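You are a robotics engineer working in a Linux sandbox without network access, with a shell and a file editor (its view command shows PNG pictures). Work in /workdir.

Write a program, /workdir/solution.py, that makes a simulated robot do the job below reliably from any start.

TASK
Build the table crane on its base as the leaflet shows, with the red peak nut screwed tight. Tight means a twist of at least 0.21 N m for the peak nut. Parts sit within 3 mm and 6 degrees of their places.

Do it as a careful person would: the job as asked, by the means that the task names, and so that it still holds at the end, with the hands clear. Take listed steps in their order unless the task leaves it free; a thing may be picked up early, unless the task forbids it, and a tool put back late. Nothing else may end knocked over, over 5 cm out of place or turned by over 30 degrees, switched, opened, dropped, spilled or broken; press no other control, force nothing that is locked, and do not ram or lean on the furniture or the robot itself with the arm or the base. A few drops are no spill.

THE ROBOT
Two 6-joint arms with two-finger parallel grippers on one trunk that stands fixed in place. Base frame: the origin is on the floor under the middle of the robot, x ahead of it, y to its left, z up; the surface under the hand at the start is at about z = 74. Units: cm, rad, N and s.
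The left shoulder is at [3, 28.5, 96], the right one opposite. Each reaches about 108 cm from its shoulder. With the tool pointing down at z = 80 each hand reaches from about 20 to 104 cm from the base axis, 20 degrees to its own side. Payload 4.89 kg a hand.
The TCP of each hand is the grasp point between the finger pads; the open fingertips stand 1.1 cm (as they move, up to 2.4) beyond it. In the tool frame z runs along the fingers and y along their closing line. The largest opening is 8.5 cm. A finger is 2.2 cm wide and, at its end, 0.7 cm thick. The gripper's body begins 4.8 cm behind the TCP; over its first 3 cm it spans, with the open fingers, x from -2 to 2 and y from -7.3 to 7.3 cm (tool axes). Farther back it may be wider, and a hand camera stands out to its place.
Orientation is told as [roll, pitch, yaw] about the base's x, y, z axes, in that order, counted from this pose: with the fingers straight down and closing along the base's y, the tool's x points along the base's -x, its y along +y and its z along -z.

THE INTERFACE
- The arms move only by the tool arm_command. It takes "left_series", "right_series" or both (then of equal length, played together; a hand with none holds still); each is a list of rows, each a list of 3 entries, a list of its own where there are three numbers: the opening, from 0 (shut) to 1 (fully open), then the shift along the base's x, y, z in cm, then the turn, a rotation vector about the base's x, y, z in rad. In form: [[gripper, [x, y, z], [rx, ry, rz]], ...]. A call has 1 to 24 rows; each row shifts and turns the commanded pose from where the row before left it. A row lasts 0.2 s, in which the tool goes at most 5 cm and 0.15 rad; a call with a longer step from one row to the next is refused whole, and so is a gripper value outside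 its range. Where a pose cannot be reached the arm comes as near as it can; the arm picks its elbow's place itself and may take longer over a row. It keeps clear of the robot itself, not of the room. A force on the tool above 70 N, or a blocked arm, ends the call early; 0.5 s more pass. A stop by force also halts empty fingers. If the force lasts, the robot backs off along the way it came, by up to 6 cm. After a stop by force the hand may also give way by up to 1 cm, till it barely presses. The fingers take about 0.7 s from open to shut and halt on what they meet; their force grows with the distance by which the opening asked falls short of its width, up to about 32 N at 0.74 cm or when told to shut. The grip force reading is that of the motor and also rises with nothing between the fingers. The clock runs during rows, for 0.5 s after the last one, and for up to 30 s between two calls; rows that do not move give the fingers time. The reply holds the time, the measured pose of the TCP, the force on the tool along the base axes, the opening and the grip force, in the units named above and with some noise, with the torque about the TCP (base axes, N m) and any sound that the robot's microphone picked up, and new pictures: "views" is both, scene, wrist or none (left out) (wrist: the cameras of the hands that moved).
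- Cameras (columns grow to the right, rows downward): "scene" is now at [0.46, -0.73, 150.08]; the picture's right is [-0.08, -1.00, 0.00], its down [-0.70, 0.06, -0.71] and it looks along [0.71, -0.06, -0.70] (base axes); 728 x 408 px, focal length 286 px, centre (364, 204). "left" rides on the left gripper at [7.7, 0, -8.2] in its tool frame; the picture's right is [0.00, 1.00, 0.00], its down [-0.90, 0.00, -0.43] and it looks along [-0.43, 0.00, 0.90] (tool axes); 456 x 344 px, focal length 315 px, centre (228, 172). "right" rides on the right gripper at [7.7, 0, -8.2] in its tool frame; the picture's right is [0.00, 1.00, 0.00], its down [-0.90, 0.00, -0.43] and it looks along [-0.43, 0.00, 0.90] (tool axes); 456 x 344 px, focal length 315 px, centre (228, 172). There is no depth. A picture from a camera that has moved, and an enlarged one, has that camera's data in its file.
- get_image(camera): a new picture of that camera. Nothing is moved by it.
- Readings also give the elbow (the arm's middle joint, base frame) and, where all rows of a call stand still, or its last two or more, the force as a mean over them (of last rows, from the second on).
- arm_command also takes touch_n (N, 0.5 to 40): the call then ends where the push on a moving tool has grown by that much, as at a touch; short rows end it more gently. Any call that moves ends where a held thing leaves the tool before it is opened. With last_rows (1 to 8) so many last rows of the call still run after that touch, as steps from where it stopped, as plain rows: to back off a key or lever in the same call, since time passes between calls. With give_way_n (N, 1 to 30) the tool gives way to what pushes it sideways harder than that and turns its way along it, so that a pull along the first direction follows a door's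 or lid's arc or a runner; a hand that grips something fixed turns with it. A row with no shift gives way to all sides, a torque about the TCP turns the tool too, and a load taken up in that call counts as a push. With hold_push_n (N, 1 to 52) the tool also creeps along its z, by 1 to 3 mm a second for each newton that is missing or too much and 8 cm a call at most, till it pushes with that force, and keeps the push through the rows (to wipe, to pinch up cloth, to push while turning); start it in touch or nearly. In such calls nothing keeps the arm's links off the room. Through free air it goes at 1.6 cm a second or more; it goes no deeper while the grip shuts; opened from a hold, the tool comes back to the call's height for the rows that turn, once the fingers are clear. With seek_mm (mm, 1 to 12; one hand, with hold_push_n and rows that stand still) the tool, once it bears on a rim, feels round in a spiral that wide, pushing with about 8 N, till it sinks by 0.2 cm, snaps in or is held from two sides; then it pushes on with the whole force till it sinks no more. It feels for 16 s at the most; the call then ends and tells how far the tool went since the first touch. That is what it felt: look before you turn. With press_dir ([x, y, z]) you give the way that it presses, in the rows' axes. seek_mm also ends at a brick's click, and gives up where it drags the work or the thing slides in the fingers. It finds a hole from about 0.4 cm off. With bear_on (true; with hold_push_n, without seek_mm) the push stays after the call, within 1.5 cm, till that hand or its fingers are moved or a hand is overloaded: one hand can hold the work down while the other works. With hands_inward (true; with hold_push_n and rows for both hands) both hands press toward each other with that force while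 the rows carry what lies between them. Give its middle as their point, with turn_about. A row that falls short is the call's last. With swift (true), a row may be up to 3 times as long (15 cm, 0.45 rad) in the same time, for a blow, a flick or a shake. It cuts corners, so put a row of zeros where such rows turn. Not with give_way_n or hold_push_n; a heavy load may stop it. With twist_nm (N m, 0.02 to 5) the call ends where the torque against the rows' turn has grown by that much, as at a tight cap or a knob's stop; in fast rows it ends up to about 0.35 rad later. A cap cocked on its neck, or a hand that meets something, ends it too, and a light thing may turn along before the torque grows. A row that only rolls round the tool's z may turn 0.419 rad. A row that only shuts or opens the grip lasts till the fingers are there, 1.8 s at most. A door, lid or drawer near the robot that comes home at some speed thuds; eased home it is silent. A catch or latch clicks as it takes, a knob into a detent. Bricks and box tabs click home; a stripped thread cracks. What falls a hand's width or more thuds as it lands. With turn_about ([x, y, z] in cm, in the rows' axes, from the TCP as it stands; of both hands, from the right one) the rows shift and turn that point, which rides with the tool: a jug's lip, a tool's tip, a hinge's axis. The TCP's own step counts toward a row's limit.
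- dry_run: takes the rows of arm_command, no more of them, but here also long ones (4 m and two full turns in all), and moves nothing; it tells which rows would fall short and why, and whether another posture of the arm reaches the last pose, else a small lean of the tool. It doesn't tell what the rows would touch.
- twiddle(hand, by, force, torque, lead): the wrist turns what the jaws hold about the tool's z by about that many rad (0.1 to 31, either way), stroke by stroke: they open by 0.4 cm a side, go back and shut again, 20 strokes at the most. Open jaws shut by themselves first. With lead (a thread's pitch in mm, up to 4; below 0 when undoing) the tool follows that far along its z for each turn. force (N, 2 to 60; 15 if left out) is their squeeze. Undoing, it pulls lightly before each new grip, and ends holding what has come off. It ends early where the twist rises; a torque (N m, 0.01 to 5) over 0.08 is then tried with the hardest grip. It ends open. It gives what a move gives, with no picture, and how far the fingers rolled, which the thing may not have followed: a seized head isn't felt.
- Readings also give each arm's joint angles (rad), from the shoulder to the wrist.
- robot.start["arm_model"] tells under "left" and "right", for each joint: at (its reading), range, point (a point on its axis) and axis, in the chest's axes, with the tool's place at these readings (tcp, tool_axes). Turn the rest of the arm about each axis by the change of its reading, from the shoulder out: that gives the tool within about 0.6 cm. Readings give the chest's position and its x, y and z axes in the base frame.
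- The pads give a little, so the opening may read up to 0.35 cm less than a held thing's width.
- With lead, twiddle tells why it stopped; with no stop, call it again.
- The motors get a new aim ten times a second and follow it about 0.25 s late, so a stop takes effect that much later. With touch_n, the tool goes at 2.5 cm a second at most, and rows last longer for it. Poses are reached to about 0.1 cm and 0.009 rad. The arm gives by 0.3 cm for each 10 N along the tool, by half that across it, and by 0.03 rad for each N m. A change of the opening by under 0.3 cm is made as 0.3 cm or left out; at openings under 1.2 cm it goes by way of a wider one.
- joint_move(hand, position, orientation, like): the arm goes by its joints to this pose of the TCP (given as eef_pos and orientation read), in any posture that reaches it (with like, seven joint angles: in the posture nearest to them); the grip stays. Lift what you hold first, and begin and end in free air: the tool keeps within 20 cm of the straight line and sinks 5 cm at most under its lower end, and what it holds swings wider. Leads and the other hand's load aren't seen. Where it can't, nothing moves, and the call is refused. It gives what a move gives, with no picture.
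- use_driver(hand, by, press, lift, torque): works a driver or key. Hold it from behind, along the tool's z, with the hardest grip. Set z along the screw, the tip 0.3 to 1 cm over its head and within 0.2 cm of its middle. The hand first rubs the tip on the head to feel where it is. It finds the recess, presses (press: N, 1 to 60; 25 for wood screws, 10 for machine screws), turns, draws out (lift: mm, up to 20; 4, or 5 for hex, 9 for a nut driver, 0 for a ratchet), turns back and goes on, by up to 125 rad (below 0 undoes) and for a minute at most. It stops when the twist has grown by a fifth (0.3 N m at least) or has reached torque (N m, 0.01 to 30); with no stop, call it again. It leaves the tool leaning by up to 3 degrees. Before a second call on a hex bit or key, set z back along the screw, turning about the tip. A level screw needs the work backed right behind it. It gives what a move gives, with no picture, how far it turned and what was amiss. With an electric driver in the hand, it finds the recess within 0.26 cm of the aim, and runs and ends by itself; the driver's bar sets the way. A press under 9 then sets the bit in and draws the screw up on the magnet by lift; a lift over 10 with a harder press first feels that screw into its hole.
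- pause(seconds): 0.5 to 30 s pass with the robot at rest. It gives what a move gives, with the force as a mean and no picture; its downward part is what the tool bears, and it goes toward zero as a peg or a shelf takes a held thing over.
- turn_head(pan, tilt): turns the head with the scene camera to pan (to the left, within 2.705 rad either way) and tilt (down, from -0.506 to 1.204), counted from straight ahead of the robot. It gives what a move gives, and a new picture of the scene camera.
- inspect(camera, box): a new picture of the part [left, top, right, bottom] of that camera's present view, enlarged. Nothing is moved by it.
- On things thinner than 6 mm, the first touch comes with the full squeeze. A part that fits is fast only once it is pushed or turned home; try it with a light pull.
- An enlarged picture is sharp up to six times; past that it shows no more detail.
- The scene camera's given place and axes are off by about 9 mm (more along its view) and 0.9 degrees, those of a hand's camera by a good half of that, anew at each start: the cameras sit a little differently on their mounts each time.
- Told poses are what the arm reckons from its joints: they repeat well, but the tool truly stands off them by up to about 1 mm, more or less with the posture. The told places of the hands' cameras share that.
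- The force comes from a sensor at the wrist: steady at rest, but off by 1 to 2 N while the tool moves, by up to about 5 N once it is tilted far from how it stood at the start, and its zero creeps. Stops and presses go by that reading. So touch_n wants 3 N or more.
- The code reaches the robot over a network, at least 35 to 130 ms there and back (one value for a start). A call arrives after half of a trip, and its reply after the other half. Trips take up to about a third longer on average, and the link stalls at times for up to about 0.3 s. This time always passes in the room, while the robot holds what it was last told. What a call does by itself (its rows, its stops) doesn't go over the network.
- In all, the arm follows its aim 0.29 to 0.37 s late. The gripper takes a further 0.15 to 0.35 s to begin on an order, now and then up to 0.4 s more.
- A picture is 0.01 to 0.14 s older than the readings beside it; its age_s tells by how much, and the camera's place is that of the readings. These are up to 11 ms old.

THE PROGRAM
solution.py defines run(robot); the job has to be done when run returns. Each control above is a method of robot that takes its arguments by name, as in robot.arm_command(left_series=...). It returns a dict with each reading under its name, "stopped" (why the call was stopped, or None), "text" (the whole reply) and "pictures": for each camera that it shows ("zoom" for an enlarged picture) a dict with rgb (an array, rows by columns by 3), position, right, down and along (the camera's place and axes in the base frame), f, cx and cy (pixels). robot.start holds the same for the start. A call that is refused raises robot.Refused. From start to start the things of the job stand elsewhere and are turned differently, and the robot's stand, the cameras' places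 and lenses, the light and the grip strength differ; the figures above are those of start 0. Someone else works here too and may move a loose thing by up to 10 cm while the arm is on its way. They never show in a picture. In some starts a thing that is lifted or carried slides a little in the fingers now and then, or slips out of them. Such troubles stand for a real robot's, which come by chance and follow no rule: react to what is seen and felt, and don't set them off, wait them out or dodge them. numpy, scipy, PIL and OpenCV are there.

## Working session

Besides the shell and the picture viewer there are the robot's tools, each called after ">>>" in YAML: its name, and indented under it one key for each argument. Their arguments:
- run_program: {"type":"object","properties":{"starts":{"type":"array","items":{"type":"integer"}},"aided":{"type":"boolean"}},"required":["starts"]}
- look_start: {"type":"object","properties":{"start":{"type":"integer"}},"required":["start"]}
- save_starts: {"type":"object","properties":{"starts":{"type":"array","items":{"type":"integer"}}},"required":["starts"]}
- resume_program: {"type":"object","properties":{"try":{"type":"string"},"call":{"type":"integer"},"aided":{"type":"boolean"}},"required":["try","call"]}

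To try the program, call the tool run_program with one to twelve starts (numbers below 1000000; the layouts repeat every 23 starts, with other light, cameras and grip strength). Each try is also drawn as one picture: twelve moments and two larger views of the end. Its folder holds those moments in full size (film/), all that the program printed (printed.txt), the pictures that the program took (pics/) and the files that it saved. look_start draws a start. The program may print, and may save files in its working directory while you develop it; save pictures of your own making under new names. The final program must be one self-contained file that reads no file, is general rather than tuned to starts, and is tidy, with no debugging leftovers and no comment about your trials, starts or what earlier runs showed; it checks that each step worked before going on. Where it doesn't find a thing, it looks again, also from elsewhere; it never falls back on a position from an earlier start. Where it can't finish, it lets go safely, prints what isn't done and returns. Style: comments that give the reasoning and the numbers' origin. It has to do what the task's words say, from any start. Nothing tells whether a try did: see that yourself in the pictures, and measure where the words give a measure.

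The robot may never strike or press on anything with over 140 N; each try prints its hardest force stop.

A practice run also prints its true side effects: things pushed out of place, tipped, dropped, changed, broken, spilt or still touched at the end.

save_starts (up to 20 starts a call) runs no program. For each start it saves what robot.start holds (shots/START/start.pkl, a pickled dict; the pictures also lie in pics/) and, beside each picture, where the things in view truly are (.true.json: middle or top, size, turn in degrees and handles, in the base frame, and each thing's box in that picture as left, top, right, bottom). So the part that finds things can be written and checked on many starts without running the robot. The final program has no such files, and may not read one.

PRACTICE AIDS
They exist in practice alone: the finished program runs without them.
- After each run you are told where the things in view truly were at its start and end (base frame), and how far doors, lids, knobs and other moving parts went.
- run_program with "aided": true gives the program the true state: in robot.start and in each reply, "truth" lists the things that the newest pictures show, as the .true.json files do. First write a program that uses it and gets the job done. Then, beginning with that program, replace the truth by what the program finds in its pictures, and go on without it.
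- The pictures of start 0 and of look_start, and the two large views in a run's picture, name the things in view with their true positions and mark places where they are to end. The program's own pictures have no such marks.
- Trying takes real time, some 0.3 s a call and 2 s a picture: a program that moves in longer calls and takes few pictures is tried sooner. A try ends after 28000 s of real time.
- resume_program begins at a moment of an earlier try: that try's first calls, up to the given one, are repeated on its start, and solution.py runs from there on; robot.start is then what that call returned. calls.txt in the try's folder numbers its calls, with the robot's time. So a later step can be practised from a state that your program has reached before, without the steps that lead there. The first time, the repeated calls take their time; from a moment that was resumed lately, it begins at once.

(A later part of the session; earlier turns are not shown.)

```bash
cd /workdir && cat src/g_view.py src/h_search.py
```

```text
# ------------------------------------------------------------------- seeing

COLOURS = ['table', 'orange', 'red', 'yellow', 'blue', 'stone', 'white', 'paper', 'dark', 'black']
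TABLE_COLOUR = np.array([.75, 1, .89], np.float32)    # the table's green in white light


def ramp(x, zero, one):
    return np.clip((x - zero) / (one - zero), 0, 1)


def table_colour(image):
    """The table's colour in a picture, or None.  Warm or cold light moves red against blue, but not green against both."""
    r, g, b = np.log(image[::3, ::3] + 1).transpose(2, 0, 1)
    table = (np.abs(2 * g - r - b - .42) < .17) & (np.abs(b - r - .2) < .35) & (g > 4.1)
    return np.median(image[::3, ::3][table], 0) if table.mean() > .06 else None


def sort_colours(image):
    """For each of COLOURS, how much each pixel looks like it.  The image is scaled to the table's colour.

    The limits lie midway between the colours that the parts show in sun and shade.
    """
    red, green, blue = image.transpose(2, 0, 1)
    light, tint = image.mean(2), 2 * green - red - blue
    r, g, b = np.log(image + .06).transpose(2, 0, 1)
    # The table's tint is 0.36; grey sides pick up a third of that from it.
    grey = ramp(tint, .23, .15) * ramp(np.abs(r - b), .6, .35)
    window = ramp(b - r, .3, .5) * ramp(light, .4, .3) * ramp(b - g, .3, .15)
    return {'table': ramp(tint, .17, .25) * ramp(np.abs(r - b + .17), .35, .25),
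            'orange': ramp(r - b, .4, .9) * ramp(r - g, .25, .45) * ramp(r - g, 1.15, .9),
            'red': ramp(r - g, .5, .9) * ramp(g - b, .55, .3),
            'yellow': ramp(g - b, .45, .9) * ramp(r - g, .5, .35),
            'blue': ramp(b - g, .15, .35) * ramp(b - r, .4, .8),
            'stone': grey * ramp(light, .12, .25) * ramp(light, 1.45, 1.25),
            'white': np.maximum(grey * (.8 * ramp(light, .25, .45) + .2 * ramp(light, 1.05, 1.2)), .8 * window),
            'paper': grey * ramp(light, .9, 1.1),
            'dark': grey * ramp(light, .1, .2) * ramp(light, .95, .75),
            'black': ramp(light, .45, .3) * ramp(np.abs(r - b), 1, .7)}


def entry(planes, origin, rays):
    """How far along each ray a convex hull begins; inf for a miss."""
    rate = rays @ planes[:, :3].T + 1e-12
    at = -(planes[:, :3] @ origin + planes[:, 3]) / rate
    near, far = np.where(rate < 0, at, 0).max(-1), np.where(rate > 0, at, np.inf).min(-1)
    return np.where(near < far, near, np.inf)


class View:
    """What a hand's camera sees with the tool at a pose; a picture is added once the hand is there."""

    def __init__(self, hand, tool, gap):
        self.hand, self.tool, self.gap = hand, tool, gap
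        self.f, self.centre, self.size = hand.lens

    def expose(self, rgb):
        image = cv2.GaussianBlur(rgb.astype(np.float32), (0, 0), .8)
        seen = table_colour(image)
        if seen is not None:
            self.hand.white = seen / TABLE_COLOUR
        self.image = image / self.hand.white
        self.colours = sort_colours(self.image)
        return self

    @property
    def camera(self):
        return self.tool @ self.hand.mount

    def project(self, points):
        """Pixels and depths of points."""
        local = apply(inverse(self.camera), points)
        depth = np.maximum(local[..., 2], .1)
        return self.centre + self.f * local[..., :2] / depth[..., None], depth

    def frames(self, point):
        return (np.abs(self.project(point[None])[0] - self.centre) < self.size / 2).all()

    def rays(self, pixels):
        """Directions through pixels, each 1 cm of depth long."""
        return np.concatenate([(pixels - self.centre) / self.f, np.ones_like(pixels[..., :1])], -1) @ self.camera[:3, :3].T


class Sight:
    """What a view has to offer past the fingers and the things that are known already."""

    def __init__(self, view, things):
        self.view = view
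        # Drawn at half size: the depth of the nearest known surface, and the number of its colour.
        half = view.size // 2
        depth, paint = np.full(half[::-1], 999, np.float32), np.zeros(half[::-1], np.uint8)
        balls = np.vstack([pad_balls(view.gap), gripper_balls(view.gap) + [0, 0, 0, .25]])
        pixels, far = view.project(apply(view.tool, balls[:, :3]))
        for i in np.argsort(-far):
            if far[i] > 4:
                radius = int(view.f * balls[i, 3] / far[i] / 2 + 1)
                cv2.circle(depth, tuple(int(x) for x in pixels[i] / 2), radius, far[i] - balls[i, 3], -1)
        for thing in things:
            eye = apply(inverse(thing.pose), view.camera[None, :3, 3])[0]
            for planes, corners, colour in thing.shape.hulls:
                pixels = view.project(apply(thing.pose, corners))[0] / 2
                (u0, v0), (u1, v1) = np.clip([pixels.min(0), pixels.max(0) + 2], 0, half).astype(int)
                if u1 > u0 and v1 > v0:
                    rays = view.rays(2 * np.dstack(np.meshgrid(np.arange(u0, u1), np.arange(v0, v1))) + .5)
                    found = entry(planes, eye, rays @ thing.pose[:3, :3])
                    nearer = found < depth[v0:v1, u0:u1]
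                    depth[v0:v1, u0:u1][nearer] = found[nearer]
                    paint[v0:v1, u0:u1][nearer] = COLOURS.index(colour) if colour in COLOURS else 0
        # Widened by 3 pixels, so that a known thing's own rim isn't taken for something else.
        depth, paint = (cv2.resize(a, tuple(view.size), interpolation=cv2.INTER_NEAREST) for a in (depth, paint))
        self.front = cv2.erode(depth, np.ones((7, 7), np.uint8))
        self.paint = np.where(paint > 0, paint, cv2.dilate(paint, np.ones((7, 7), np.uint8)))
        self.maps = {}

    def evidence(self, colour, pixels, depth):
        """How much the pixels look like a new thing of this colour, and whether it could be seen there at that depth."""
        if colour not in self.maps:
            colours, own = self.view.colours, COLOURS.index(colour)
            explained = np.choose(self.paint, [np.float32(0)] + [colours[c] for c in COLOURS[1:]])
            self.maps[colour] = colours[colour] * (1 - explained), np.where((self.paint == own) & (own > 0), 0, self.front)
        likeness, front = self.maps[colour]
        return sample(likeness, pixels), sample(front, pixels, cv2.INTER_NEAREST) > depth


def sample(image, pixels, how=cv2.INTER_LINEAR):
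    """Values of an image at rows x columns of pixel positions; 0 outside it."""
    pixels = np.clip(pixels, -9, 9999).astype(np.float32)
    return cv2.remap(image, pixels[..., 0], pixels[..., 1], how)


def fill(image, pixels, value):
    """Paints the convex outline of some points, to a sixteenth of a pixel."""
    cv2.fillConvexPoly(image, cv2.convexHull((16 * np.clip(pixels, -999, 1999)).astype(np.int32)), value, shift=4)


class Marks:
    """The points on a part's edges that a view would show with the part at T."""

    def __init__(self, sight, shape, T):
        self.sight, self.view, self.shape, self.pose = sight, sight.view, shape, T
        view, edges, eye = sight.view, shape.edges, apply(inverse(T), sight.view.camera[None, :3, 3])[0]
        to_eye = unit(eye - edges[:, :3])
        facing = np.c_[(to_eye * edges[:, 6:9]).sum(1), (to_eye * edges[:, 9:12]).sum(1)]
        # An edge shows where it is on the outline, or is sharp and has both its faces in view.
        counts = edges[:, 13] * np.where((facing[:, 0] > 0) != (facing[:, 1] > 0), 1, edges[:, 12] * (facing.min(1) > .08))
        edges = np.c_[edges[:, :6], counts][counts > 0]
        for planes, _, _ in shape.hulls:
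            edges = edges[entry(planes + [0, 0, 0, .02], eye, edges[:, :3] - eye) > 1]
        pixels, depth = view.project(apply(T, edges[:, :3]))
        free = (np.abs(pixels - view.centre) < view.size / 2 - 4).all(1) & (depth > 3)
        free[free] = sight.front[tuple(pixels[free].astype(int).T[::-1])] > depth[free] - .5
        self.shown = edges[free, 6].sum() / (edges[:, 6].sum() + 1e-9)
        edges, self.pixels, self.depths = edges[free], pixels[free], depth[free]
        self.points = edges[:, :3]
        along = (view.project(apply(T, edges[:, :3] + .01 * edges[:, 3:6]))[0] - self.pixels) / .01
        self.lengths = edges[:, 6] * np.linalg.norm(along, axis=1)
        self.normals = unit(along)[:, ::-1] * [-1, 1]

    def across(self, steps):
        return self.pixels[:, None] + np.asarray(steps)[:, None] * self.normals[:, None]

    def edge_slopes(self, steps):
        """How fast the picture changes at steps across the edges."""
        along = self.normals[:, None, ::-1] * [1, -1]
        profile = sum(sample(self.view.image, self.across(steps) + k * along) for k in (-1.5, 0, 1.5)) / 3
        return np.linalg.norm(profile[:, 2:] - profile[:, :-2], axis=2) / 2

    def colour_slopes(self, steps):
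        """How fast the part's own colour fades outward across its outline; scaled like a slope of the picture."""
        shape, label = self.shape, np.zeros(self.view.size[::-1], np.float32)
        for corners, colour in sorted(shape.pieces, key=lambda piece: piece[1] == shape.colour):
            fill(label, self.view.project(apply(self.pose, corners))[0], 1 if colour == shape.colour else .5)
        outward = np.trunc(-np.diff(sample(label, self.across([-2.5, 2.5]), cv2.INTER_NEAREST)))
        likeness, shown = self.sight.evidence(shape.colour, self.across(steps), self.depths[:, None] - .5)
        likeness, shown = cv2.blur(likeness, (5, 1)), cv2.erode(shown.view(np.uint8), np.ones((1, 7)))
        return np.maximum(outward * (likeness[:, :-2] - likeness[:, 2:]), 0) * shown[:, 1:-1] * .25

    def match(self, reach, by_colour=False):
        """Pairs each point with an edge in the picture, up to about reach (cm) away."""
        self.spots, self.blur = self.pixels, 1.
        self.strength = self.offsets = np.zeros(len(self.pixels))
        if not len(self.pixels):
            return self
        span = reach * self.view.f / np.median(self.depths)
        self.blur = max(.3 * span, .6)
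        steps = np.arange(-math.ceil(span) - 3, math.ceil(span) + 4)
        slope = (self.colour_slopes if by_colour else self.edge_slopes)(steps)
        before, here, after, steps = slope[:, :-2], slope[:, 1:-1], slope[:, 2:], steps[2:-2]
        merit = ((here >= before) & (here > after)) * np.sqrt(here) * np.exp(-.5 * (steps / (.6 * span + .5)) ** 2)
        best = np.arange(len(merit)), merit.argmax(1)
        bend = np.minimum(before[best] - 2 * here[best] + after[best], -1e-9)
        self.offsets = steps[best[1]] + np.clip(.5 * (before[best] - after[best]) / bend, -.5, .5)
        self.spots = self.pixels + self.offsets[:, None] * self.normals
        # Grain makes slopes of up to 0.02 a pixel; a clear edge has 0.07.
        self.strength = ramp(here[best], .02, .07) * (merit[best] > 0)
        return self

    @property
    def weights(self):
        """About every 4 pixels of edge count as one measurement."""
        return self.strength * self.lengths / 4

    def misses(self, T):
        return ((self.view.project(apply(T, self.points))[0] - self.spots) * self.normals).sum(1) / self.blur


def settle(misses, weights, x, doubt, rounds=3):
    """Robust least squares for x, which is expected within doubt of zero."""
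    for _ in range(rounds):
        r = misses(x)
        J = np.array([misses(x + 1e-5 * e) - r for e in np.eye(len(x))]) / 1e-5
        w = weights / (1 + r ** 2) ** 2
        x = x - np.linalg.solve(J * w @ J.T + np.diag(doubt ** -2.), J @ (w * r) + x / doubt ** 2)
    return x


def nudged(T, x, about, axes=np.eye(3)):
    """T shifted by x[:3] and turned by x[3:] about a point; both are told in the given axes."""
    return shifted(turned_about(T, about, turn(axes @ x[3:])), axes @ x[:3])


def fit(shape, T, sights, doubt, reaches=(.5, .3, .15, .1), axes=np.eye(3), by_colour=False):
    """The pose near T at which a part's edges match the views best.  doubt: how far it may shift and turn."""
    x, about = np.zeros(6), apply(T, shape.middle[None])[0]
    for reach in reaches:
        marks = [Marks(sight, shape, nudged(T, x, about, axes)).match(reach, by_colour) for sight in sights]

        def misses(y):
            moved = nudged(T, y, about, axes)
            return np.concatenate([m.misses(moved) for m in marks])
        x = settle(misses, np.concatenate([m.weights for m in marks]), x, np.asarray(doubt, float))
    return nudged(T, x, about, axes)


# ---------------------------------------------------------------- searching

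RESTING = np.array([1, 1, .05, .02, .02, .3])    # how far a part on a known floor may shift and turn in a fit
LEANING = np.array([1, 1, 1, .3, .3, .3])
IN_HAND = np.array([.3, .1, .3, .02, .15, .02])    # the same for a held part, in the tool's axes
SLID = np.array([.005, .1, .3, .005, .003, .005])  # and for one that can only have slid down the pads
GOOD = .5      # a true pose scores 0.6 to 0.95
SURE = .78     # a wrong one doesn't score as much as this
ABSENT = .36   # an empty place scores less than this
# The table as far as the arms reach, in cells of 0.5 cm.
CELLS = np.dstack(np.meshgrid(np.arange(35, 125, .5), np.arange(-80, 80, .5), indexing='ij'))


@functools.lru_cache(None)
def leanings(shape):
    """A part's rests, and poses like them for directions 25 degrees apart that may point down."""
    k = np.arange(66) + .5
    z, angle = 1 - k / 33, k * math.pi * (3 - math.sqrt(5))
    poses = list(shape.rests)
    for down in np.c_[np.sqrt(1 - z ** 2) * np.cos(angle), np.sqrt(1 - z ** 2) * np.sin(angle), z]:
        # Symmetry makes many of them one, and nothing stands on end that is as long as the jib.
        known = -(np.array(poses)[:, None] @ shape.alike)[..., 2, :3]
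        if (known @ down).max() < math.cos(15 * DEG) and ((shape.corners - shape.middle) @ down).max() < 6:
            poses.append(shape.lowered(down))
    return np.array(poses)


def at_height(cells, z):
    return np.dstack([cells, np.full(cells.shape[:2], z)])


def stencils(shape, outlines, size, band):
    """For each colour of a part: where a picture should show it, and a band round that where it shouldn't."""
    colours = list(dict.fromkeys(['any'] + [colour for _, colour in shape.pieces]))
    label = np.zeros(size[::-1], np.uint8)
    for (_, colour), pixels in zip(shape.pieces, outlines):
        fill(label, pixels, colours.index(colour) + 1)
    for number, colour in enumerate(colours[1:], 2):
        inside = label == number
        near = cv2.dilate(inside.view(np.uint8), np.ones((2 * band + 1,) * 2, np.uint8)) > 0
        yield colour, inside, near & ~inside & (label != 1)


def judge(shape, T, sights, expected=False):
    """How well the views bear out a part at T (0 to 1), and how many whole views of it that rests on.

    Its edges have to show, and its colour has to stand out from what is round it.  A part that is expected there,
    in the hand or on the crane, often has its like behind it, so it only has to show its colour.
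    """
    sums, edges, seen = {}, np.zeros(2), 0.
    for sight in sights:
        view = sight.view
        marks = Marks(sight, shape, T).match(.1)
        if marks.shown < .1:
            continue
        seen += marks.shown
        edges += marks.lengths @ (marks.strength * ramp(np.abs(marks.offsets), 2, 1)), marks.lengths.sum()
        outlines = [view.project(apply(T, corners))[0] for corners, _ in shape.pieces]
        depth = view.project(apply(T, shape.middle[None]))[1][0]
        band = max(2, round(.35 * view.f / max(depth, 5)))
        low, high = np.clip([np.vstack(outlines).min(0) - band, np.vstack(outlines).max(0) + band + 2], 0, view.size).astype(int)
        pixels = np.dstack(np.meshgrid(np.arange(low[0], high[0]), np.arange(low[1], high[1])))
        for colour, *areas in stencils(shape, [o - low for o in outlines], high - low, band):
            likeness, shown = sight.evidence(colour, pixels, depth - .5)
            if expected:
                likeness, shown = sample(view.colours[colour], pixels) * areas[0], sample(sight.front, pixels) > depth - .5
            sums[colour] = sums.get(colour, 0) + np.array([[likeness[a & shown].sum(), (a & shown).sum()] for a in areas])
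    contrasts = [np.subtract(*(s[:, 0] / (s[:, 1] + 1))) for s in sums.values() if s[0, 1] > 15]
    if not contrasts:
        return 0., 0.
    return math.sqrt(max(np.mean(contrasts), 0) * edges[0] / (edges[1] + 1)), seen


def slid_poses(shape, T, sight, count=5):
    """Poses to which a held part may have slid from T, by a sweep over all that the pads allow: those with most edges in place."""
    view, axes = sight.view, sight.view.tool[:3, :3]
    du, dv = (cv2.Sobel(view.image, -1, k, 1 - k, scale=1 / 8) for k in (1, 0))
    # For 8 directions: where an edge runs across that direction, widened to half a step of the sweep.
    maps = [ramp(np.linalg.norm(math.cos(a) * du + math.sin(a) * dv, axis=2), .02, .07) for a in np.arange(8) * math.pi / 8]
    maps = np.vstack([cv2.GaussianBlur(cv2.dilate(m, np.ones((3, 3))), (0, 0), 1.5) for m in maps])
    shifts = grid(np.arange(-1, 1.01, .1), (0,), np.arange(-.8, 1.51, .1))
    pivot, found = apply(view.tool, [[0, 0, 1.5]])[0], []
    for angle in np.arange(-42, 43, 3) * DEG:
        turned = nudged(T, np.array([0, 0, 0, 0, angle, 0]), pivot, axes)
        marks = Marks(sight, shape, turned)
        if len(marks.points):
            pixels = np.clip(view.project(apply(turned, marks.points) + (shifts @ axes.T)[:, None])[0], 0, view.size - 1)
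            pixels[..., 1] += np.round(np.arctan2(*marks.normals.T[::-1]) * 8 / math.pi) % 8 * view.size[1]
            scores = sample(maps, pixels) @ marks.lengths / marks.lengths.sum()
            found.append((scores.max(), shifted(turned, axes @ shifts[scores.argmax()])))
    return [T for _, T in sorted(found, key=first)[-count:]]


def find_in_hand(shape, T, sight):
    """The score and pose of a held part that was at T.

    One view leaves its distance in doubt by 0.15 cm, which is worse than the grip was known.  So the part is taken to have
    stayed, or to have slid straight down, unless another pose scores clearly better.
    """
    sights, axes = [sight], sight.view.tool[:3, :3]
    level = unit(np.cross(axes[:, 1], UP))
    plumb = np.c_[level, axes[:, 1], np.cross(level, axes[:, 1])]
    found = [(.025 * down, fit(shape, shifted(T, -down * UP), sights, SLID, (.2, .12, .08), plumb)) for down in (0, .3, .6, .9)]
    for start in [T] + slid_poses(shape, T, sight):
        P = fit(shape, start, sights, IN_HAND, (.25, .15, .08), axes)
        found.append((.07 + .03 * apart(P, T)[0] + .15 * apart(P, T)[1], P))
    scores = [judge(shape, P, sights, True)[0] for _, P in found]
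    k = np.argmax([score - handicap for score, (handicap, _) in zip(scores, found)])
    return scores[k], found[k][1]


def vote(sights, colour, z):
    """For each cell at height z: its mean likeness to a colour over the views that show it."""
    total, count = 0, 0
    for sight in sights:
        likeness, shown = sight.evidence(colour, *sight.view.project(at_height(CELLS, z)))
        total, count = total + likeness * shown, count + shown
    return (total / np.maximum(count, 1)).astype(np.float32)


def table_top(sights, z):
    """The cells that the views show to be on the table: those within the outline of its green."""
    green = cv2.erode((vote(sights, 'table', z) > .6).view(np.uint8), np.ones((5, 5), np.uint8))
    top = np.zeros_like(green)
    if green.any():
        cv2.fillConvexPoly(top, cv2.convexHull(cv2.findNonZero(green)), 1)
    return top > 0


def patches(shape, sights, floor, area):
    """Middles of the patches of a part's colour that no known thing explains, the strongest first."""
    width = min(.25 * shape.radius, 1.5)
    votes = vote(sights, shape.colour, floor + 1.2) * area
    # Taking off a wider mean leaves little of a patch that is far larger than the part.
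    votes = cv2.GaussianBlur(votes, (0, 0), width / .5) - cv2.GaussianBlur(votes, (0, 0), (width + shape.radius) / .5)
    while votes.max() > .27:
        peak = CELLS[np.unravel_index(votes.argmax(), votes.shape)]
        near = np.linalg.norm(CELLS - peak, axis=2) < shape.radius
        # The mean of the joined cells is nearer to the part's middle than the peak is.
        labels = cv2.connectedComponents(((votes > .4 * votes.max()) & near).view(np.uint8))[1]
        joined = labels == labels.flat[votes.argmax()]
        yield CELLS[joined].mean(0)
        votes[joined | (np.linalg.norm(CELLS - peak, axis=2) < 3 * width)] = 0


def rough_poses(shape, sights, spot, floor, rests, count):
    """Tries a part at every yaw and place round a spot, against views redrawn as seen from above.  Gives the best poses."""
    scale, z = np.clip(22 / shape.radius, 3, 8), floor + 1.2
    span = 2 * math.pi / shape.turns if len(rests) == 1 and lean(rests[0]) < .1 else 2 * math.pi
    yaws = np.linspace(0, span, math.ceil(span / min(.7 / shape.radius, .2)), endpoint=False)
    poses = lying(shape, np.array(rests)[:, None], yaws, np.r_[spot, floor]).reshape(-1, 4, 4)
    play = int(max(.6 * shape.radius, 1.5) * scale)
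    scores = np.zeros((len(poses), 2 * play + 1, 2 * play + 1), np.float32)
    for sight in sights:
        eye, most = sight.view.camera[:3, 3], 1.5 * shape.radius + 3
        outlines = []
        for corners, _ in shape.pieces:
            rays = apply(poses, corners) - eye
            outlines.append(scale * np.clip(eye[:2] + rays[..., :2] * (z - eye[2]) / np.minimum(rays[..., 2:], -1) - spot, -most, most))
        half = int(max(np.abs(o).max() for o in outlines)) + 4
        steps = np.arange(-half - play, half + play + 1) / scale
        pixels, depth = sight.view.project(at_height(spot + np.dstack(np.meshgrid(steps, steps)), z))
        windows = {}
        for k in range(len(poses)):
            for colour, inside, band in stencils(shape, [o[k] + half for o in outlines], (2 * half + 1,) * 2, 3):
                if colour not in windows:
                    likeness, shown = sight.evidence(colour, pixels, depth)
                    windows[colour] = (likeness - .5) * shown
                weights = inside / (inside.sum() + 20) - band / (band.sum() + 20)
                scores[k] += cv2.matchTemplate(windows[colour], weights.astype(np.float32), cv2.TM_CCORR)
    best = scores.max((1, 2)).reshape(len(rests), -1)
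    peaks = np.flatnonzero((best >= np.roll(best, 1, 1)) & (best >= np.roll(best, -1, 1)) & (best > max(.7 * best.max(), 0)))
    found = []
    for k in peaks[np.argsort(-best.flat[peaks])]:
        row, column = np.unravel_index(scores[k].argmax(), scores[k].shape)
        T = shifted(poses[k], np.array([column - play, row - play, 0]) / scale)
        if len(found) < count and all(apart(shape.likest(T, other), other)[1] > .25 for other in found):
            found.append(T)
    return found


def best_sights(sights, point, count=3):
    """The views that show a point freely, steeply and from near."""
    merits = []
    for sight in sights:
        pixels, depth = sight.view.project(point + grid((-2, 0, 2), (-2, 0, 2), (0,))[None])
        steep = unit(sight.view.camera[:3, 3] - point)[2]
        shown = (sample(sight.front, pixels, cv2.INTER_NEAREST) > depth - 1).mean()
        merits.append(shown ** 2 * steep / math.sqrt(depth.mean()) * (steep > .45) * (shown > .3) * (depth.min() > 9))
    return [sights[i] for i in np.argsort(merits)[::-1][:count] if merits[i] > 0]


def merit(shape, T, sights):
    """The score of a pose; less where under half of the part is in view."""
    score, seen = judge(shape, T, sights)
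    return score * min(seen / .5, 1)


def search(shape, sights, floor, area):
    """For each patch of a part's colour within an area: the score and best pose for the part lying there as it usually does."""
    for spot in itertools.islice(patches(shape, sights, floor, area), 10):
        chosen = best_sights(sights, np.r_[spot, floor + 1.2])
        poses = [fit(shape, T, chosen, RESTING) for T in rough_poses(shape, chosen, spot, floor, shape.rests[:1], 4)] if chosen else []
        if poses:
            yield max(((merit(shape, T, chosen), T) for T in poses), key=first)


def search_tumbled(shape, sights, spot, floor, unlikely):
    """The score and best pose for a part that may lie any way at a spot.  unlikely(T) is taken off each pose's score."""
    chosen = best_sights(sights, np.r_[spot, floor + 1.2], 4)
    if not chosen:
        return 0, None

    def refined(T):
        T = fit(shape, T, chosen, LEANING, (.4, .25, .15, .1))
        return merit(shape, T, chosen) - unlikely(T), T

    # The rough poses may be 15 degrees off.  The outline of the colour draws them in from farther than the edges would.
    reaches = np.array([1, .7, .5, .3]) * min(.3 * shape.radius + .4, 2.5)
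    starts = [fit(shape, T, chosen, LEANING, reaches, by_colour=True) for T in rough_poses(shape, chosen, spot, floor, leanings(shape), 8)]
    score, T = max(map(refined, starts + rough_poses(shape, chosen, spot, floor, shape.rests, 3)), key=first, default=(0, None))
    if T is None:
        return 0, None
    return max([(score, T)] + [refined(T @ other) for other in shape.lookalikes[1:]], key=first)


def find_leaflet(sights, z):
    """The pose of the leaflet's foot, or None: the nearest straight edge of white that is far longer than any grey part."""
    paper = (vote(sights, 'paper', z) > .5).view(np.uint8)
    starts = CELLS[1:][paper[1:] > paper[:-1]]
    lines = []
    for angle in np.arange(-30, 31) * DEG:
        depth = starts @ [math.cos(angle), math.sin(angle)]
        lines += [starts[np.abs(depth - d) < .6] for d in np.unique((2 * depth).round()) / 2]
    lines = [points for points in lines if len(np.unique(points[:, 1])) > 44]
    if not lines:
        return None
    nearest = min(points[:, 0].mean() for points in lines)
    points = max((points for points in lines if points[:, 0].mean() < nearest + 1.5), key=len)
    slope, offset = np.polyfit(points[:, 1], points[:, 0], 1)
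    y = np.percentile(points[:, 1], [5, 95]).mean()
    return pose([offset + slope * y - .25, y, z], turn(-math.atan(slope) * UP) @ turn([0, 16 * DEG, 0]))
```

```bash
cd /workdir && cat src/i_watch.py
```

```text
# ------------------------------------------------------- moving and watching

# Tool poses for a survey by the left hand, as (x, y, z, inward tilt); the right hand's are their mirror images.
# From 33 cm up each picture covers 55 x 40 cm of the table, and together they cover all that the hands reach.
SURVEY = [(64, 36, 34, 12 * DEG), (80, 36, 32, 0), (76, 6, 32, 0), (64, 6, 34, 12 * DEG)]


class Watcher:
    """Moves the hands, one at a time, and keeps the picture of the world up to date."""

    def __init__(self, world, hands):
        self.world, self.hands = world, hands
        self.active = hands[0]

    def go(self, hand, T, gap=None, lift=0.):
        """Moves a hand to T on a free way, which begins straight up by lift.  The other hand goes to its rest first."""
        for other in self.hands:
            if other is not hand and apart(other.tool, other.rest)[0] > 3:
                self.travel(other, other.rest)
        # The fingers open on the way, if they have room for that from its start.
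        if gap and self.world.hand_room(hand.arm, hand.tool[None], gap, self.world.things)[0] > .5:
            hand.opening = gap / FULL_GAP
        self.travel(hand, T, lift)
        if gap and hand.opening != gap / FULL_GAP:
            hand.set_gap(gap)

    def travel(self, hand, T, lift=0.):
        world, things, load = self.world, self.world.others(hand.holds), hand.load
        # A part that is taken off a pin or out of a hole has to come up all the way first.
        while hand.holds and 0 < lift < 6 and world.room(apply(shifted(hand.tool, lift * UP), load[:, :3])[None], load[:, 3], things)[0] < 0:
            lift += 1
        start = shifted(hand.tool, lift * UP) if hand.holds else backed(hand.tool, lift)
        legs = find_way(world, hand.arm, start, T, max(hand.gap, hand.opening * FULL_GAP), things, load)
        if legs is None:
            raise Trouble('the %s hand has no free way' % hand.side)
        self.active = hand
        stopped = hand.follow([line(hand.tool, start)] * (lift > 0) + legs)
        if stopped or apart(hand.tool, T)[0] > 1:
            raise Trouble('the %s hand was held up on its way: %s' % (hand.side, stopped))

    def look_at(self, hand, point, distance, *stances):
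        """Views of a point from a distance.  Each stance is a wrist roll and an outward tilt; the hand comes as near to it as it can."""
        world, arm, views = self.world, hand.arm, []
        leans = [(0, 0)] + list(itertools.product(np.array([15, 30, 45]) * DEG, np.arange(8) * 45 * DEG))
        leans = [(math.sin(t) * math.cos(a), math.sin(t) * math.sin(a), -math.cos(t)) for t, a in leans]
        z, rolls = np.repeat(leans, 13, 0), np.tile(np.linspace(-2.7, 2.7, 13), len(leans))
        tools = arm.tools(point - 10 * z, z, rolls)
        # A little above the picture's middle the fingers hide nothing.
        tools[:, :3, 3] = point - tools[:, :3, :3] @ apply(hand.mount, distance * unit([[0, -.08, 1]]))[0]
        tools = tools[(arm.spare(tools) > 1) & (tools[:, 2, 3] > world.table + LOOSE_HEIGHT + 4)]
        tools = tools[world.hand_room(arm, tools, FULL_GAP, world.things) > 2] if len(tools) else tools
        for roll, tilt in stances if len(tools) else ():
            wanted = math.sin(tilt) * unit((point - arm.root) * [1, 1, 0]) - math.cos(tilt) * UP
            wanted = arm.tools(point[None], wanted[None], np.array([roll]))[0]
            self.go(hand, min(tools, key=lambda T: apart(T, wanted)[1]), FULL_GAP)
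            views.append(hand.look())
        return views

    def survey(self, hand, yaw=0.):
        """Views of a hand's half of the table."""
        views = []
        for x, y, z, tilt in SURVEY:
            at = [x, y if hand.side == 'left' else -y, self.world.table + z]
            T = pose(at, turn([0, tilt, 0]) @ turn(yaw * UP) @ FINGERS_DOWN)
            if self.world.hand_room(hand.arm, T[None], FULL_GAP, self.world.things)[0] > 2:
                self.go(hand, T, FULL_GAP)
                views.append(hand.look())
        return views

    def vantage(self, hand, T, gap, thing, point, heights):
        """A tool pose near T, raised by one of the heights, from which a thing's edges round a point show well."""
        world = self.world
        shifts = grid((-6, -3, 0, 3, 6), (-6, -3, 0, 3, 6), heights)
        shifts = shifts[np.argsort(np.linalg.norm(shifts - heights[0] * UP, axis=1), kind='stable')]
        tools = shifted(T, shifts)
        tools = tools[hand.arm.spare(tools) > LEAST_SPARE]
        if len(tools):
            tools = tools[world.hand_room(hand.arm, tools, gap, world.others(hand.holds), hand.load) > .8]
        best, most = shifted(T, min(heights[0], LIFT) * UP), -1
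        for rank, tool in enumerate(tools[:25]):
            held = [Thing(hand.holds.shape, tool @ inverse(hand.grip))] if hand.holds else []
            marks = Marks(Sight(View(hand, tool, gap), world.others(thing, hand.holds) + held), thing.shape, thing.pose)
            hidden = held and world.blocks_view(tool[None], world.others(hand.holds))[0]
            # Edges count by their length and nearness to the point, and have to run both ways in the picture.
            weights = marks.lengths / (1 + (np.linalg.norm(apply(thing.pose, marks.points) - point, axis=1) / 5) ** 4)
            merit = min(np.linalg.eigvalsh(marks.normals.T * weights @ marks.normals)[0] / 90, 1) - .015 * rank - .5 * bool(hidden)
            if merit > most:
                best, most = tool, merit
            if most > .985 - .015 * rank:
                break
        return best

    def sights(self, views, *apart_from):
        return [Sight(view, self.world.others(*apart_from)) for view in views]

    def nearer_first(self, point):
        """The hands in the order in which they are asked to look at a point.  Changing hands takes time."""
        return sorted(self.hands, key=lambda hand: length(hand.arm.root - point) - 25 * (hand is self.active))

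    def get_bearings(self, yaw):
        """Surveys the table with the hands turned by yaw, calibrates the cameras on the base and finds the parts."""
        world = self.world
        world.things = []
        views = [view for hand in self.hands for view in self.survey(hand, yaw)]
        self.place_leaflet(views)
        for view in views[::-1]:
            self.locate('base', [view], GOOD + .1)
        if not world.all('base'):
            raise Trouble('the base is nowhere to be seen')
        base = world.all('base')[0]
        seen_at = {hand: self.calibrate(hand, base, views) for hand in self.hands[::-1]}
        one, other = seen_at.values()
        if apart(one, other)[0] > .7:
            raise Changed('the hands see the base at different places')
        # Each arm's told poses are off by about 1 mm; the mean of the two is taken as true.
        base.pose = pose((one + other)[:3, 3] / 2, one[:3, :3])
        world.table = base.pose[2, 3]
        for hand in self.hands:
            hand.offset = base.pose[:3, 3] - seen_at[hand][:3, 3]
            hand.tool = shifted(hand.tool, hand.offset)
        for view in views:
            view.tool = shifted(view.tool, view.hand.offset)
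        # Only the stripe tells the front from the back, and a single view may have had it hidden.
        sights = self.sights(views, base)
        base.pose = max((base.pose, base.pose @ spin(math.pi)), key=lambda T: judge(base.shape, T, sights)[0])
        world.crane = [base]
        self.place_leaflet(views)
        for name in self.missing() + ['stand']:
            self.locate(name, views, GOOD + .1)
        # Parts are set down at least 8 cm from the table's edge.
        inner = cv2.erode(table_top(self.sights(views), world.table).view(np.uint8), np.ones((33, 33), np.uint8))
        world.spots = CELLS[::4, ::4][(inner[::4, ::4] > 0) & (np.abs(CELLS[::4, ::4] - [70, 0]) < [21, 45]).all(2)]

    def place_leaflet(self, views):
        world = self.world
        T = find_leaflet([Sight(view, []) for view in views], world.table)
        if T is not None:
            world.things = world.others(*world.all('leaflet')) + [Thing(world.kit['leaflet'], T)]

    def calibrate(self, hand, base, views):
        """Finds how a camera truly sits on its hand, from new views of the base.  Gives the base's pose as this hand sees it."""
        told, start, sights, poses = hand.mount, upright(base.pose), [], []
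        near = np.linalg.norm(CELLS - base.middle[:2], axis=2) < 9
        # Rolled and tilted views tell the camera's shift from its turn, and both from the table's height.
        for distance, *stance in ((30, 0, 0), (24, 1.5, 0), (24, 0, .6), (24, -1.5, 0), (34, .8, .3), (34, -.8, .3)):
            for view in self.look_at(hand, base.middle, distance, stance) if len(sights) < 4 else ():
                views.append(view)
                sight = Sight(view, [])
                score, T = max(search(base.shape, [sight], start[2, 3], near), key=first, default=(0, None))
                if score > GOOD:
                    T = min(T, T @ spin(math.pi), key=lambda T: apart(T, start)[1])
                    sights.append(sight)
                    poses.append(fit(base.shape, T, [sight], [1, 1, 1, .02, .02, .1]))

        def adopt(y):
            hand.mount = told @ pose(y[:3], turn(y[3:6]))
            return nudged(start, np.r_[y[6:9], 0, 0, y[9]], start[:3, 3])

        def misses(y):
            T = adopt(y)
            return np.concatenate([m.misses(T) for m in marks])

        if len(sights) >= 3:
            # The mount is told to within about 0.5 cm and 0.5 degrees.
            x, doubt = np.zeros(10), np.array([.7, .7, .7, .015, .015, .015, 2, 2, 1, .1])
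            # First each view's edges are matched by its own fit, then by the one that all share.
            for blurs in ((20, 4, 1), (.6,), (.6,), (.6,)):
                marks = [Marks(sight, base.shape, T).match(.12) for sight, T in zip(sights, poses)]
                for blur in blurs:
                    for m in marks:
                        m.blur = blur
                    x = settle(misses, np.concatenate([m.weights for m in marks]) * blur ** 2, x, doubt)
                poses = [adopt(x)] * len(sights)
            scores = [max(judge(base.shape, T, [sight])[0] for T in (poses[0], poses[0] @ spin(math.pi))) for sight in sights]
            note('calibrated', hand.side, x, scores)
            if sum(score > GOOD + .1 for score in scores) >= 3:
                return poses[0]
        hand.mount = told
        raise Trouble("the %s hand's views of the base do not agree" % hand.side)

    def refit(self, thing, views):
        """Brings a loose thing's pose up to date.  Gives whether the views show it there, or None if they don't show enough."""
        shape, sights = thing.shape, self.sights(views, thing)
        if judge(shape, thing.pose, sights)[1] < .3:
            return None
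        doubt, found = RESTING if thing.resting else LEANING / 8, []
        # A fair score may still come from a pose that is 0.5 cm off, so short of a high one the search is widened.
        for reaches, by_colour in (((), False), ((1, .7, .5), False), ((1.5, 1, .5), True)):
            T = fit(shape, fit(shape, thing.pose, sights, doubt, reaches, by_colour=by_colour), sights, doubt, (.3, .15, .1))
            found.append((judge(shape, T, sights, not thing.resting)[0] - .03 * len(found), T))
            note('refit', shape.name, found[-1][0], apart(T, thing.pose))
            if found[-1][0] > SURE:
                break
        score, T = max(found, key=first)
        if score > GOOD + .05:
            self.world.shift(thing, T)
        return score > GOOD + .05

    def check_built(self, part, sights, turns=(0,)):
        """Brings the pose of a part of the crane up to date.  Gives whether the views show it there, or None if they leave it open."""
        world, name = self.world, part.shape.name
        level = world.foreseen(pose(world.table * UP))[world.crane.index(part)].pose[2, 3]
        # A seated part's height is known, and only the jib may hang a little askew.
        start = part.pose if name in ('jib', 'nut') else upright(part.pose, level)
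        tilt = {'base': .002, 'jib': .02}.get(name, .006)
        doubt, found = [.5, .5, .1 if name == 'nut' else .03, tilt, tilt, .1], []
        # A narrow search may lock on a neighbouring edge; a wide one has to do clearly better to count.
        for angle, reaches in itertools.product(turns, ((.3, .15, .1), (1, .6, .3, .15, .1))):
            T = fit(part.shape, start @ spin(angle), sights, doubt, reaches)
            score, seen = judge(part.shape, T, sights, True)
            found.append((score - .04 * bool(found), score, seen, T))
        _, score, seen, T = max(found, key=first)
        change = inverse(part.pose) @ T
        note('built', name, score, seen, change[:3, 3], turn_vector(change[:3, :3]) / DEG)
        if score < GOOD or seen < .2:
            return False if score < ABSENT and seen > .4 else None
        # Only base and jib are long enough to tell the poses of what is on them.
        if name in ('base', 'jib'):
            world.shift(part, T)
        part.pose = T
        return True

    def audit(self):
        """Looks at the crane; in doubt, from more sides.  A part that isn't in its place, and all after it, no longer count as built."""
        world, base, views = self.world, self.world.crane[0], []
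        top = world.crane[:JIB + 1][-1]
        for stances in (((.5, .25), (-.5, .25)), ((1.8, .1), (-1.8, .1))):
            point = np.r_[base.middle[:2], top.middle[2]]
            views += self.look_at(self.nearer_first(point)[0], point, 30, *stances)
            if not self.check_built(base, self.sights(views, base)):
                self.find_base()
            # The lower slabs are hidden under the upper ones.  The tower's joints let the jib turn by 4 degrees.
            there = {part: number < min(3, len(world.crane) - 2)
                     or self.check_built(part, self.sights(views, part), (0, -.06, .06) if number == JIB else (0,))
                     for number, part in enumerate(world.crane[1:], 1)}
            for step, part in list(zip(STEPS, world.crane[1:]))[::-1]:
                if there[part]:
                    there[world.crane[step.on]] = True
            if there.get(top, True) and False not in there.values():
                return
        for step, part in zip(STEPS, world.crane[1:]):
            if there.get(world.crane[step.on]) is False:
                there[part] = False
        gone = [part for part in world.crane if there.get(part) is False]
        if gone:
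            world.crane, world.things = world.crane[:world.crane.index(gone[0])], world.others(*gone)
            raise Changed('the %s is no longer in its place' % gone[0].shape.name)

    def find_base(self):
        """Looks for the base round where it was; it stands loose, so it may have been moved with all that is on it."""
        world, base = self.world, self.world.crane[0]
        views = self.look_at(self.nearer_first(base.middle)[0], base.middle, 42, (0, 0), (1.3, 0), (-1.3, 0))
        if self.check_built(base, self.sights(views, base)):
            return
        start, near = base.pose, np.linalg.norm(CELLS - base.middle[:2], axis=2) < 18
        found = []
        for _, T in search(base.shape, self.sights(views, *world.crane), world.table, near):
            for P in (T, T @ spin(math.pi)):
                world.shift(base, upright(P, world.table))
                found.append((judge(base.shape, base.pose, self.sights(views, base), True)[0], base.pose))
        score, T = max(found, key=first, default=(0, None))
        world.shift(base, T if score > GOOD else start)
        if not self.check_built(base, self.sights(views, base)):
            raise Stuck('the base is nowhere to be seen')

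    def strike_missing(self, views, *apart_from):
        """Forgets the loose things that the views should show and don't.  Gives whether there were any."""
        world, gone = self.world, []
        for thing in world.loose():
            if thing not in apart_from and any(view.frames(thing.middle) for view in views):
                score, seen = judge(thing.shape, thing.pose, self.sights(views, thing))
                if seen > .7 and score < GOOD and not self.refit(thing, views):
                    note('gone', thing.shape.name, thing.middle, score, seen)
                    gone.append(thing)
        world.things = world.others(*gone)
        return bool(gone)

    def missing(self):
        return [name for name in self.world.kit if name != 'stand' and len(self.world.all(name)) < COUNTS[name]]

    def open_table(self, sights):
        """The cells of the table top that aren't behind the leaflet."""
        world = self.world
        area = table_top(sights, world.table)
        for leaflet in world.all('leaflet'):
            area &= np.abs(apply(inverse(leaflet.pose), at_height(CELLS, world.table)) - [20, 0, 0])[..., :2].max(2) > 20
        return area

    def locate(self, name, views, least):
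        """Adds the parts of a kind that the views show, with at least that score, lying as they usually do."""
        world, shape = self.world, self.world.kit[name]
        while len(world.all(name)) < COUNTS[name]:
            sights, best = self.sights(views), (least, None)
            for score, T in search(shape, sights, world.table, self.open_table(sights)):
                if world.part_room(Thing(shape, T), world.things) > -.45:
                    best = max(best, (score, T), key=first)
                if best[0] > max(least, SURE):
                    break
            if best[1] is None:
                break
            # The table's height isn't known until the base has been measured.
            world.things.append(world.lay(shape, best[1]) if world.crane else Thing(shape, best[1]))
            note('found', name, best[0], world.things[-1].middle, lean(best[1]) / DEG, world.things[-1].resting)

    def floors(self):
        """Heights on the crane at which a fallen part may have come to rest, each with its cells."""
        for part in self.world.crane[1:JIB + 1]:
            covered = any(length((other.middle - part.middle)[:2]) < 1 and other.shape is part.shape and other.middle[2] > part.middle[2]
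                          for other in self.world.crane)
            if not covered:
                top = max(part.shape.prisms, key=lambda prism: prism[3] * prism[4])
                yield part.pose[2, 3] + top[2] + top[5], np.linalg.norm(CELLS[..., None, :] - part.balls[0][0, ::3, :2], axis=3).min(2) < 2

    def unlikely(self, shape, T):
        """What speaks against a loose part at T: it reaches into something, or nothing holds it up."""
        world, thing = self.world, self.world.lay(shape, T)
        # Holes and sockets aren't modelled, so a part in or over its place may seem to reach into the crane.
        at_place = world.step and world.step.name == shape.name and length((T - world.place)[:2, 3]) < 1.5
        room = world.part_room(thing, world.things)
        sunk = max(world.table - thing.bottom - .25, -room - .35 - at_place, 0)
        return min(.4 * sunk, .4) + (0 if thing.resting else .02 + min(.2 * max(room - .5, 0), .2))

    def guesses(self, shape, views, point):
        """Scores and poses for a missing part at the patches of its colour, those near a point first."""
        world, sights = self.world, self.sights(views)
        unlikely = functools.partial(self.unlikely, shape)
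        spots = [(spot, floor) for floor, cells in [(world.table, self.open_table(sights))] + list(self.floors())
                 for spot in itertools.islice(patches(shape, sights, floor, cells), 4)]
        for spot, floor in sorted(spots, key=lambda pair: length(pair[0] - point[:2]))[:5]:
            yield search_tumbled(shape, sights, spot, floor, unlikely)
        # It may also have fallen into its place, or part of the way.
        if world.step and world.step.name == shape.name and length(point[:2] - world.place[:2, 3]) < 8:
            for height in np.arange(0, world.step.depth, .7):
                T = fit(shape, shifted(world.place, height * UP), sights, LEANING / 3)
                score, seen = judge(shape, T, sights, True)
                yield score * min(seen, 1) - .1 * (shape.name == 'slab'), T

    def track_down(self, shape, views, point, doubts):
        """Looks for a part that may lie any way.  Unless the views leave no doubt, the hand goes for a closer look.

        doubts: the scores and things for which even that wasn't clear.  Gives whether the part was found.
        """
        world, best = self.world, (ABSENT, None)
        for score, T in self.guesses(shape, views, point):
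            if score > best[0] and all(length(t.middle - Thing(shape, T).middle) > 2 for _, t in doubts if t.shape is shape):
                best = (score, T)
            if best[0] > SURE:
                break
        score, T = best
        if T is None:
            return False
        thing = world.lay(shape, T)
        note('guess', shape.name, score, thing.middle, lean(T) / DEG, thing.resting)
        if score < SURE or not thing.resting:
            world.things.append(thing)
            near = self.look_at(self.nearer_first(thing.middle)[0], thing.middle, 18 + shape.radius, (0, .3), (2, .2), (-2, .2))
            # What it fell on may have been pushed.
            self.strike_missing(near, thing)
            world.things.remove(thing)
            sights, unlikely = self.sights(near), functools.partial(self.unlikely, shape)
            T = fit(shape, T, sights, LEANING)
            score, T = max((judge(shape, T, sights, True)[0] - .05 - unlikely(T), T),
                           search_tumbled(shape, sights, thing.middle[:2], thing.middle[2] - 1.2, unlikely), key=first)
            thing = world.lay(shape, T)
            views += near
        note('tracked', shape.name, score, thing.middle, lean(T) / DEG, thing.resting)
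        if score > GOOD + .1:
            world.things.append(thing)
        else:
            doubts.append((score, thing))
        return score > GOOD + .1

    def look_round(self, point):
        """Looks what has changed round a point; while parts are missing, from more sides and all over the table."""
        world, views, doubts, hands = self.world, [], [], self.nearer_first(point)
        under = np.r_[point[:2], world.table + 1]

        def rounds():
            place = world.place[:3, 3] if world.step else world.crane[JIB].middle
            over_place = point[2] > place[2] > world.table + 5 and length(point - place) < 12
            yield (self.look_at(hands[0], place, 24, (.8, .2), (-.8, .2)) if over_place else []) \
                + self.look_at(hands[0], under, 36, (0, 0), (1.6, 0))
            yield self.look_at(hands[0], under, 40, (-1.6, 0), (0, .5))
            for hand in hands:
                yield self.survey(hand)
            for hand in hands[::-1]:
                yield self.look_at(hand, world.crane[0].middle, 30, (-1.6, 0), (1.6, 0), (2.7, 0)) + self.look_at(hand, place, 24, (0, .3))

        for more in rounds():
            views += more
            self.strike_missing(views)
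            for name in self.missing():
                while name in self.missing() and self.track_down(world.kit[name], views, point, doubts):
                    pass
            if not self.missing():
                return
        for score, thing in sorted(doubts, key=first, reverse=True):
            if score > ABSENT and thing.shape.name in self.missing():
                thing.vague = True
                world.things.append(thing)
```

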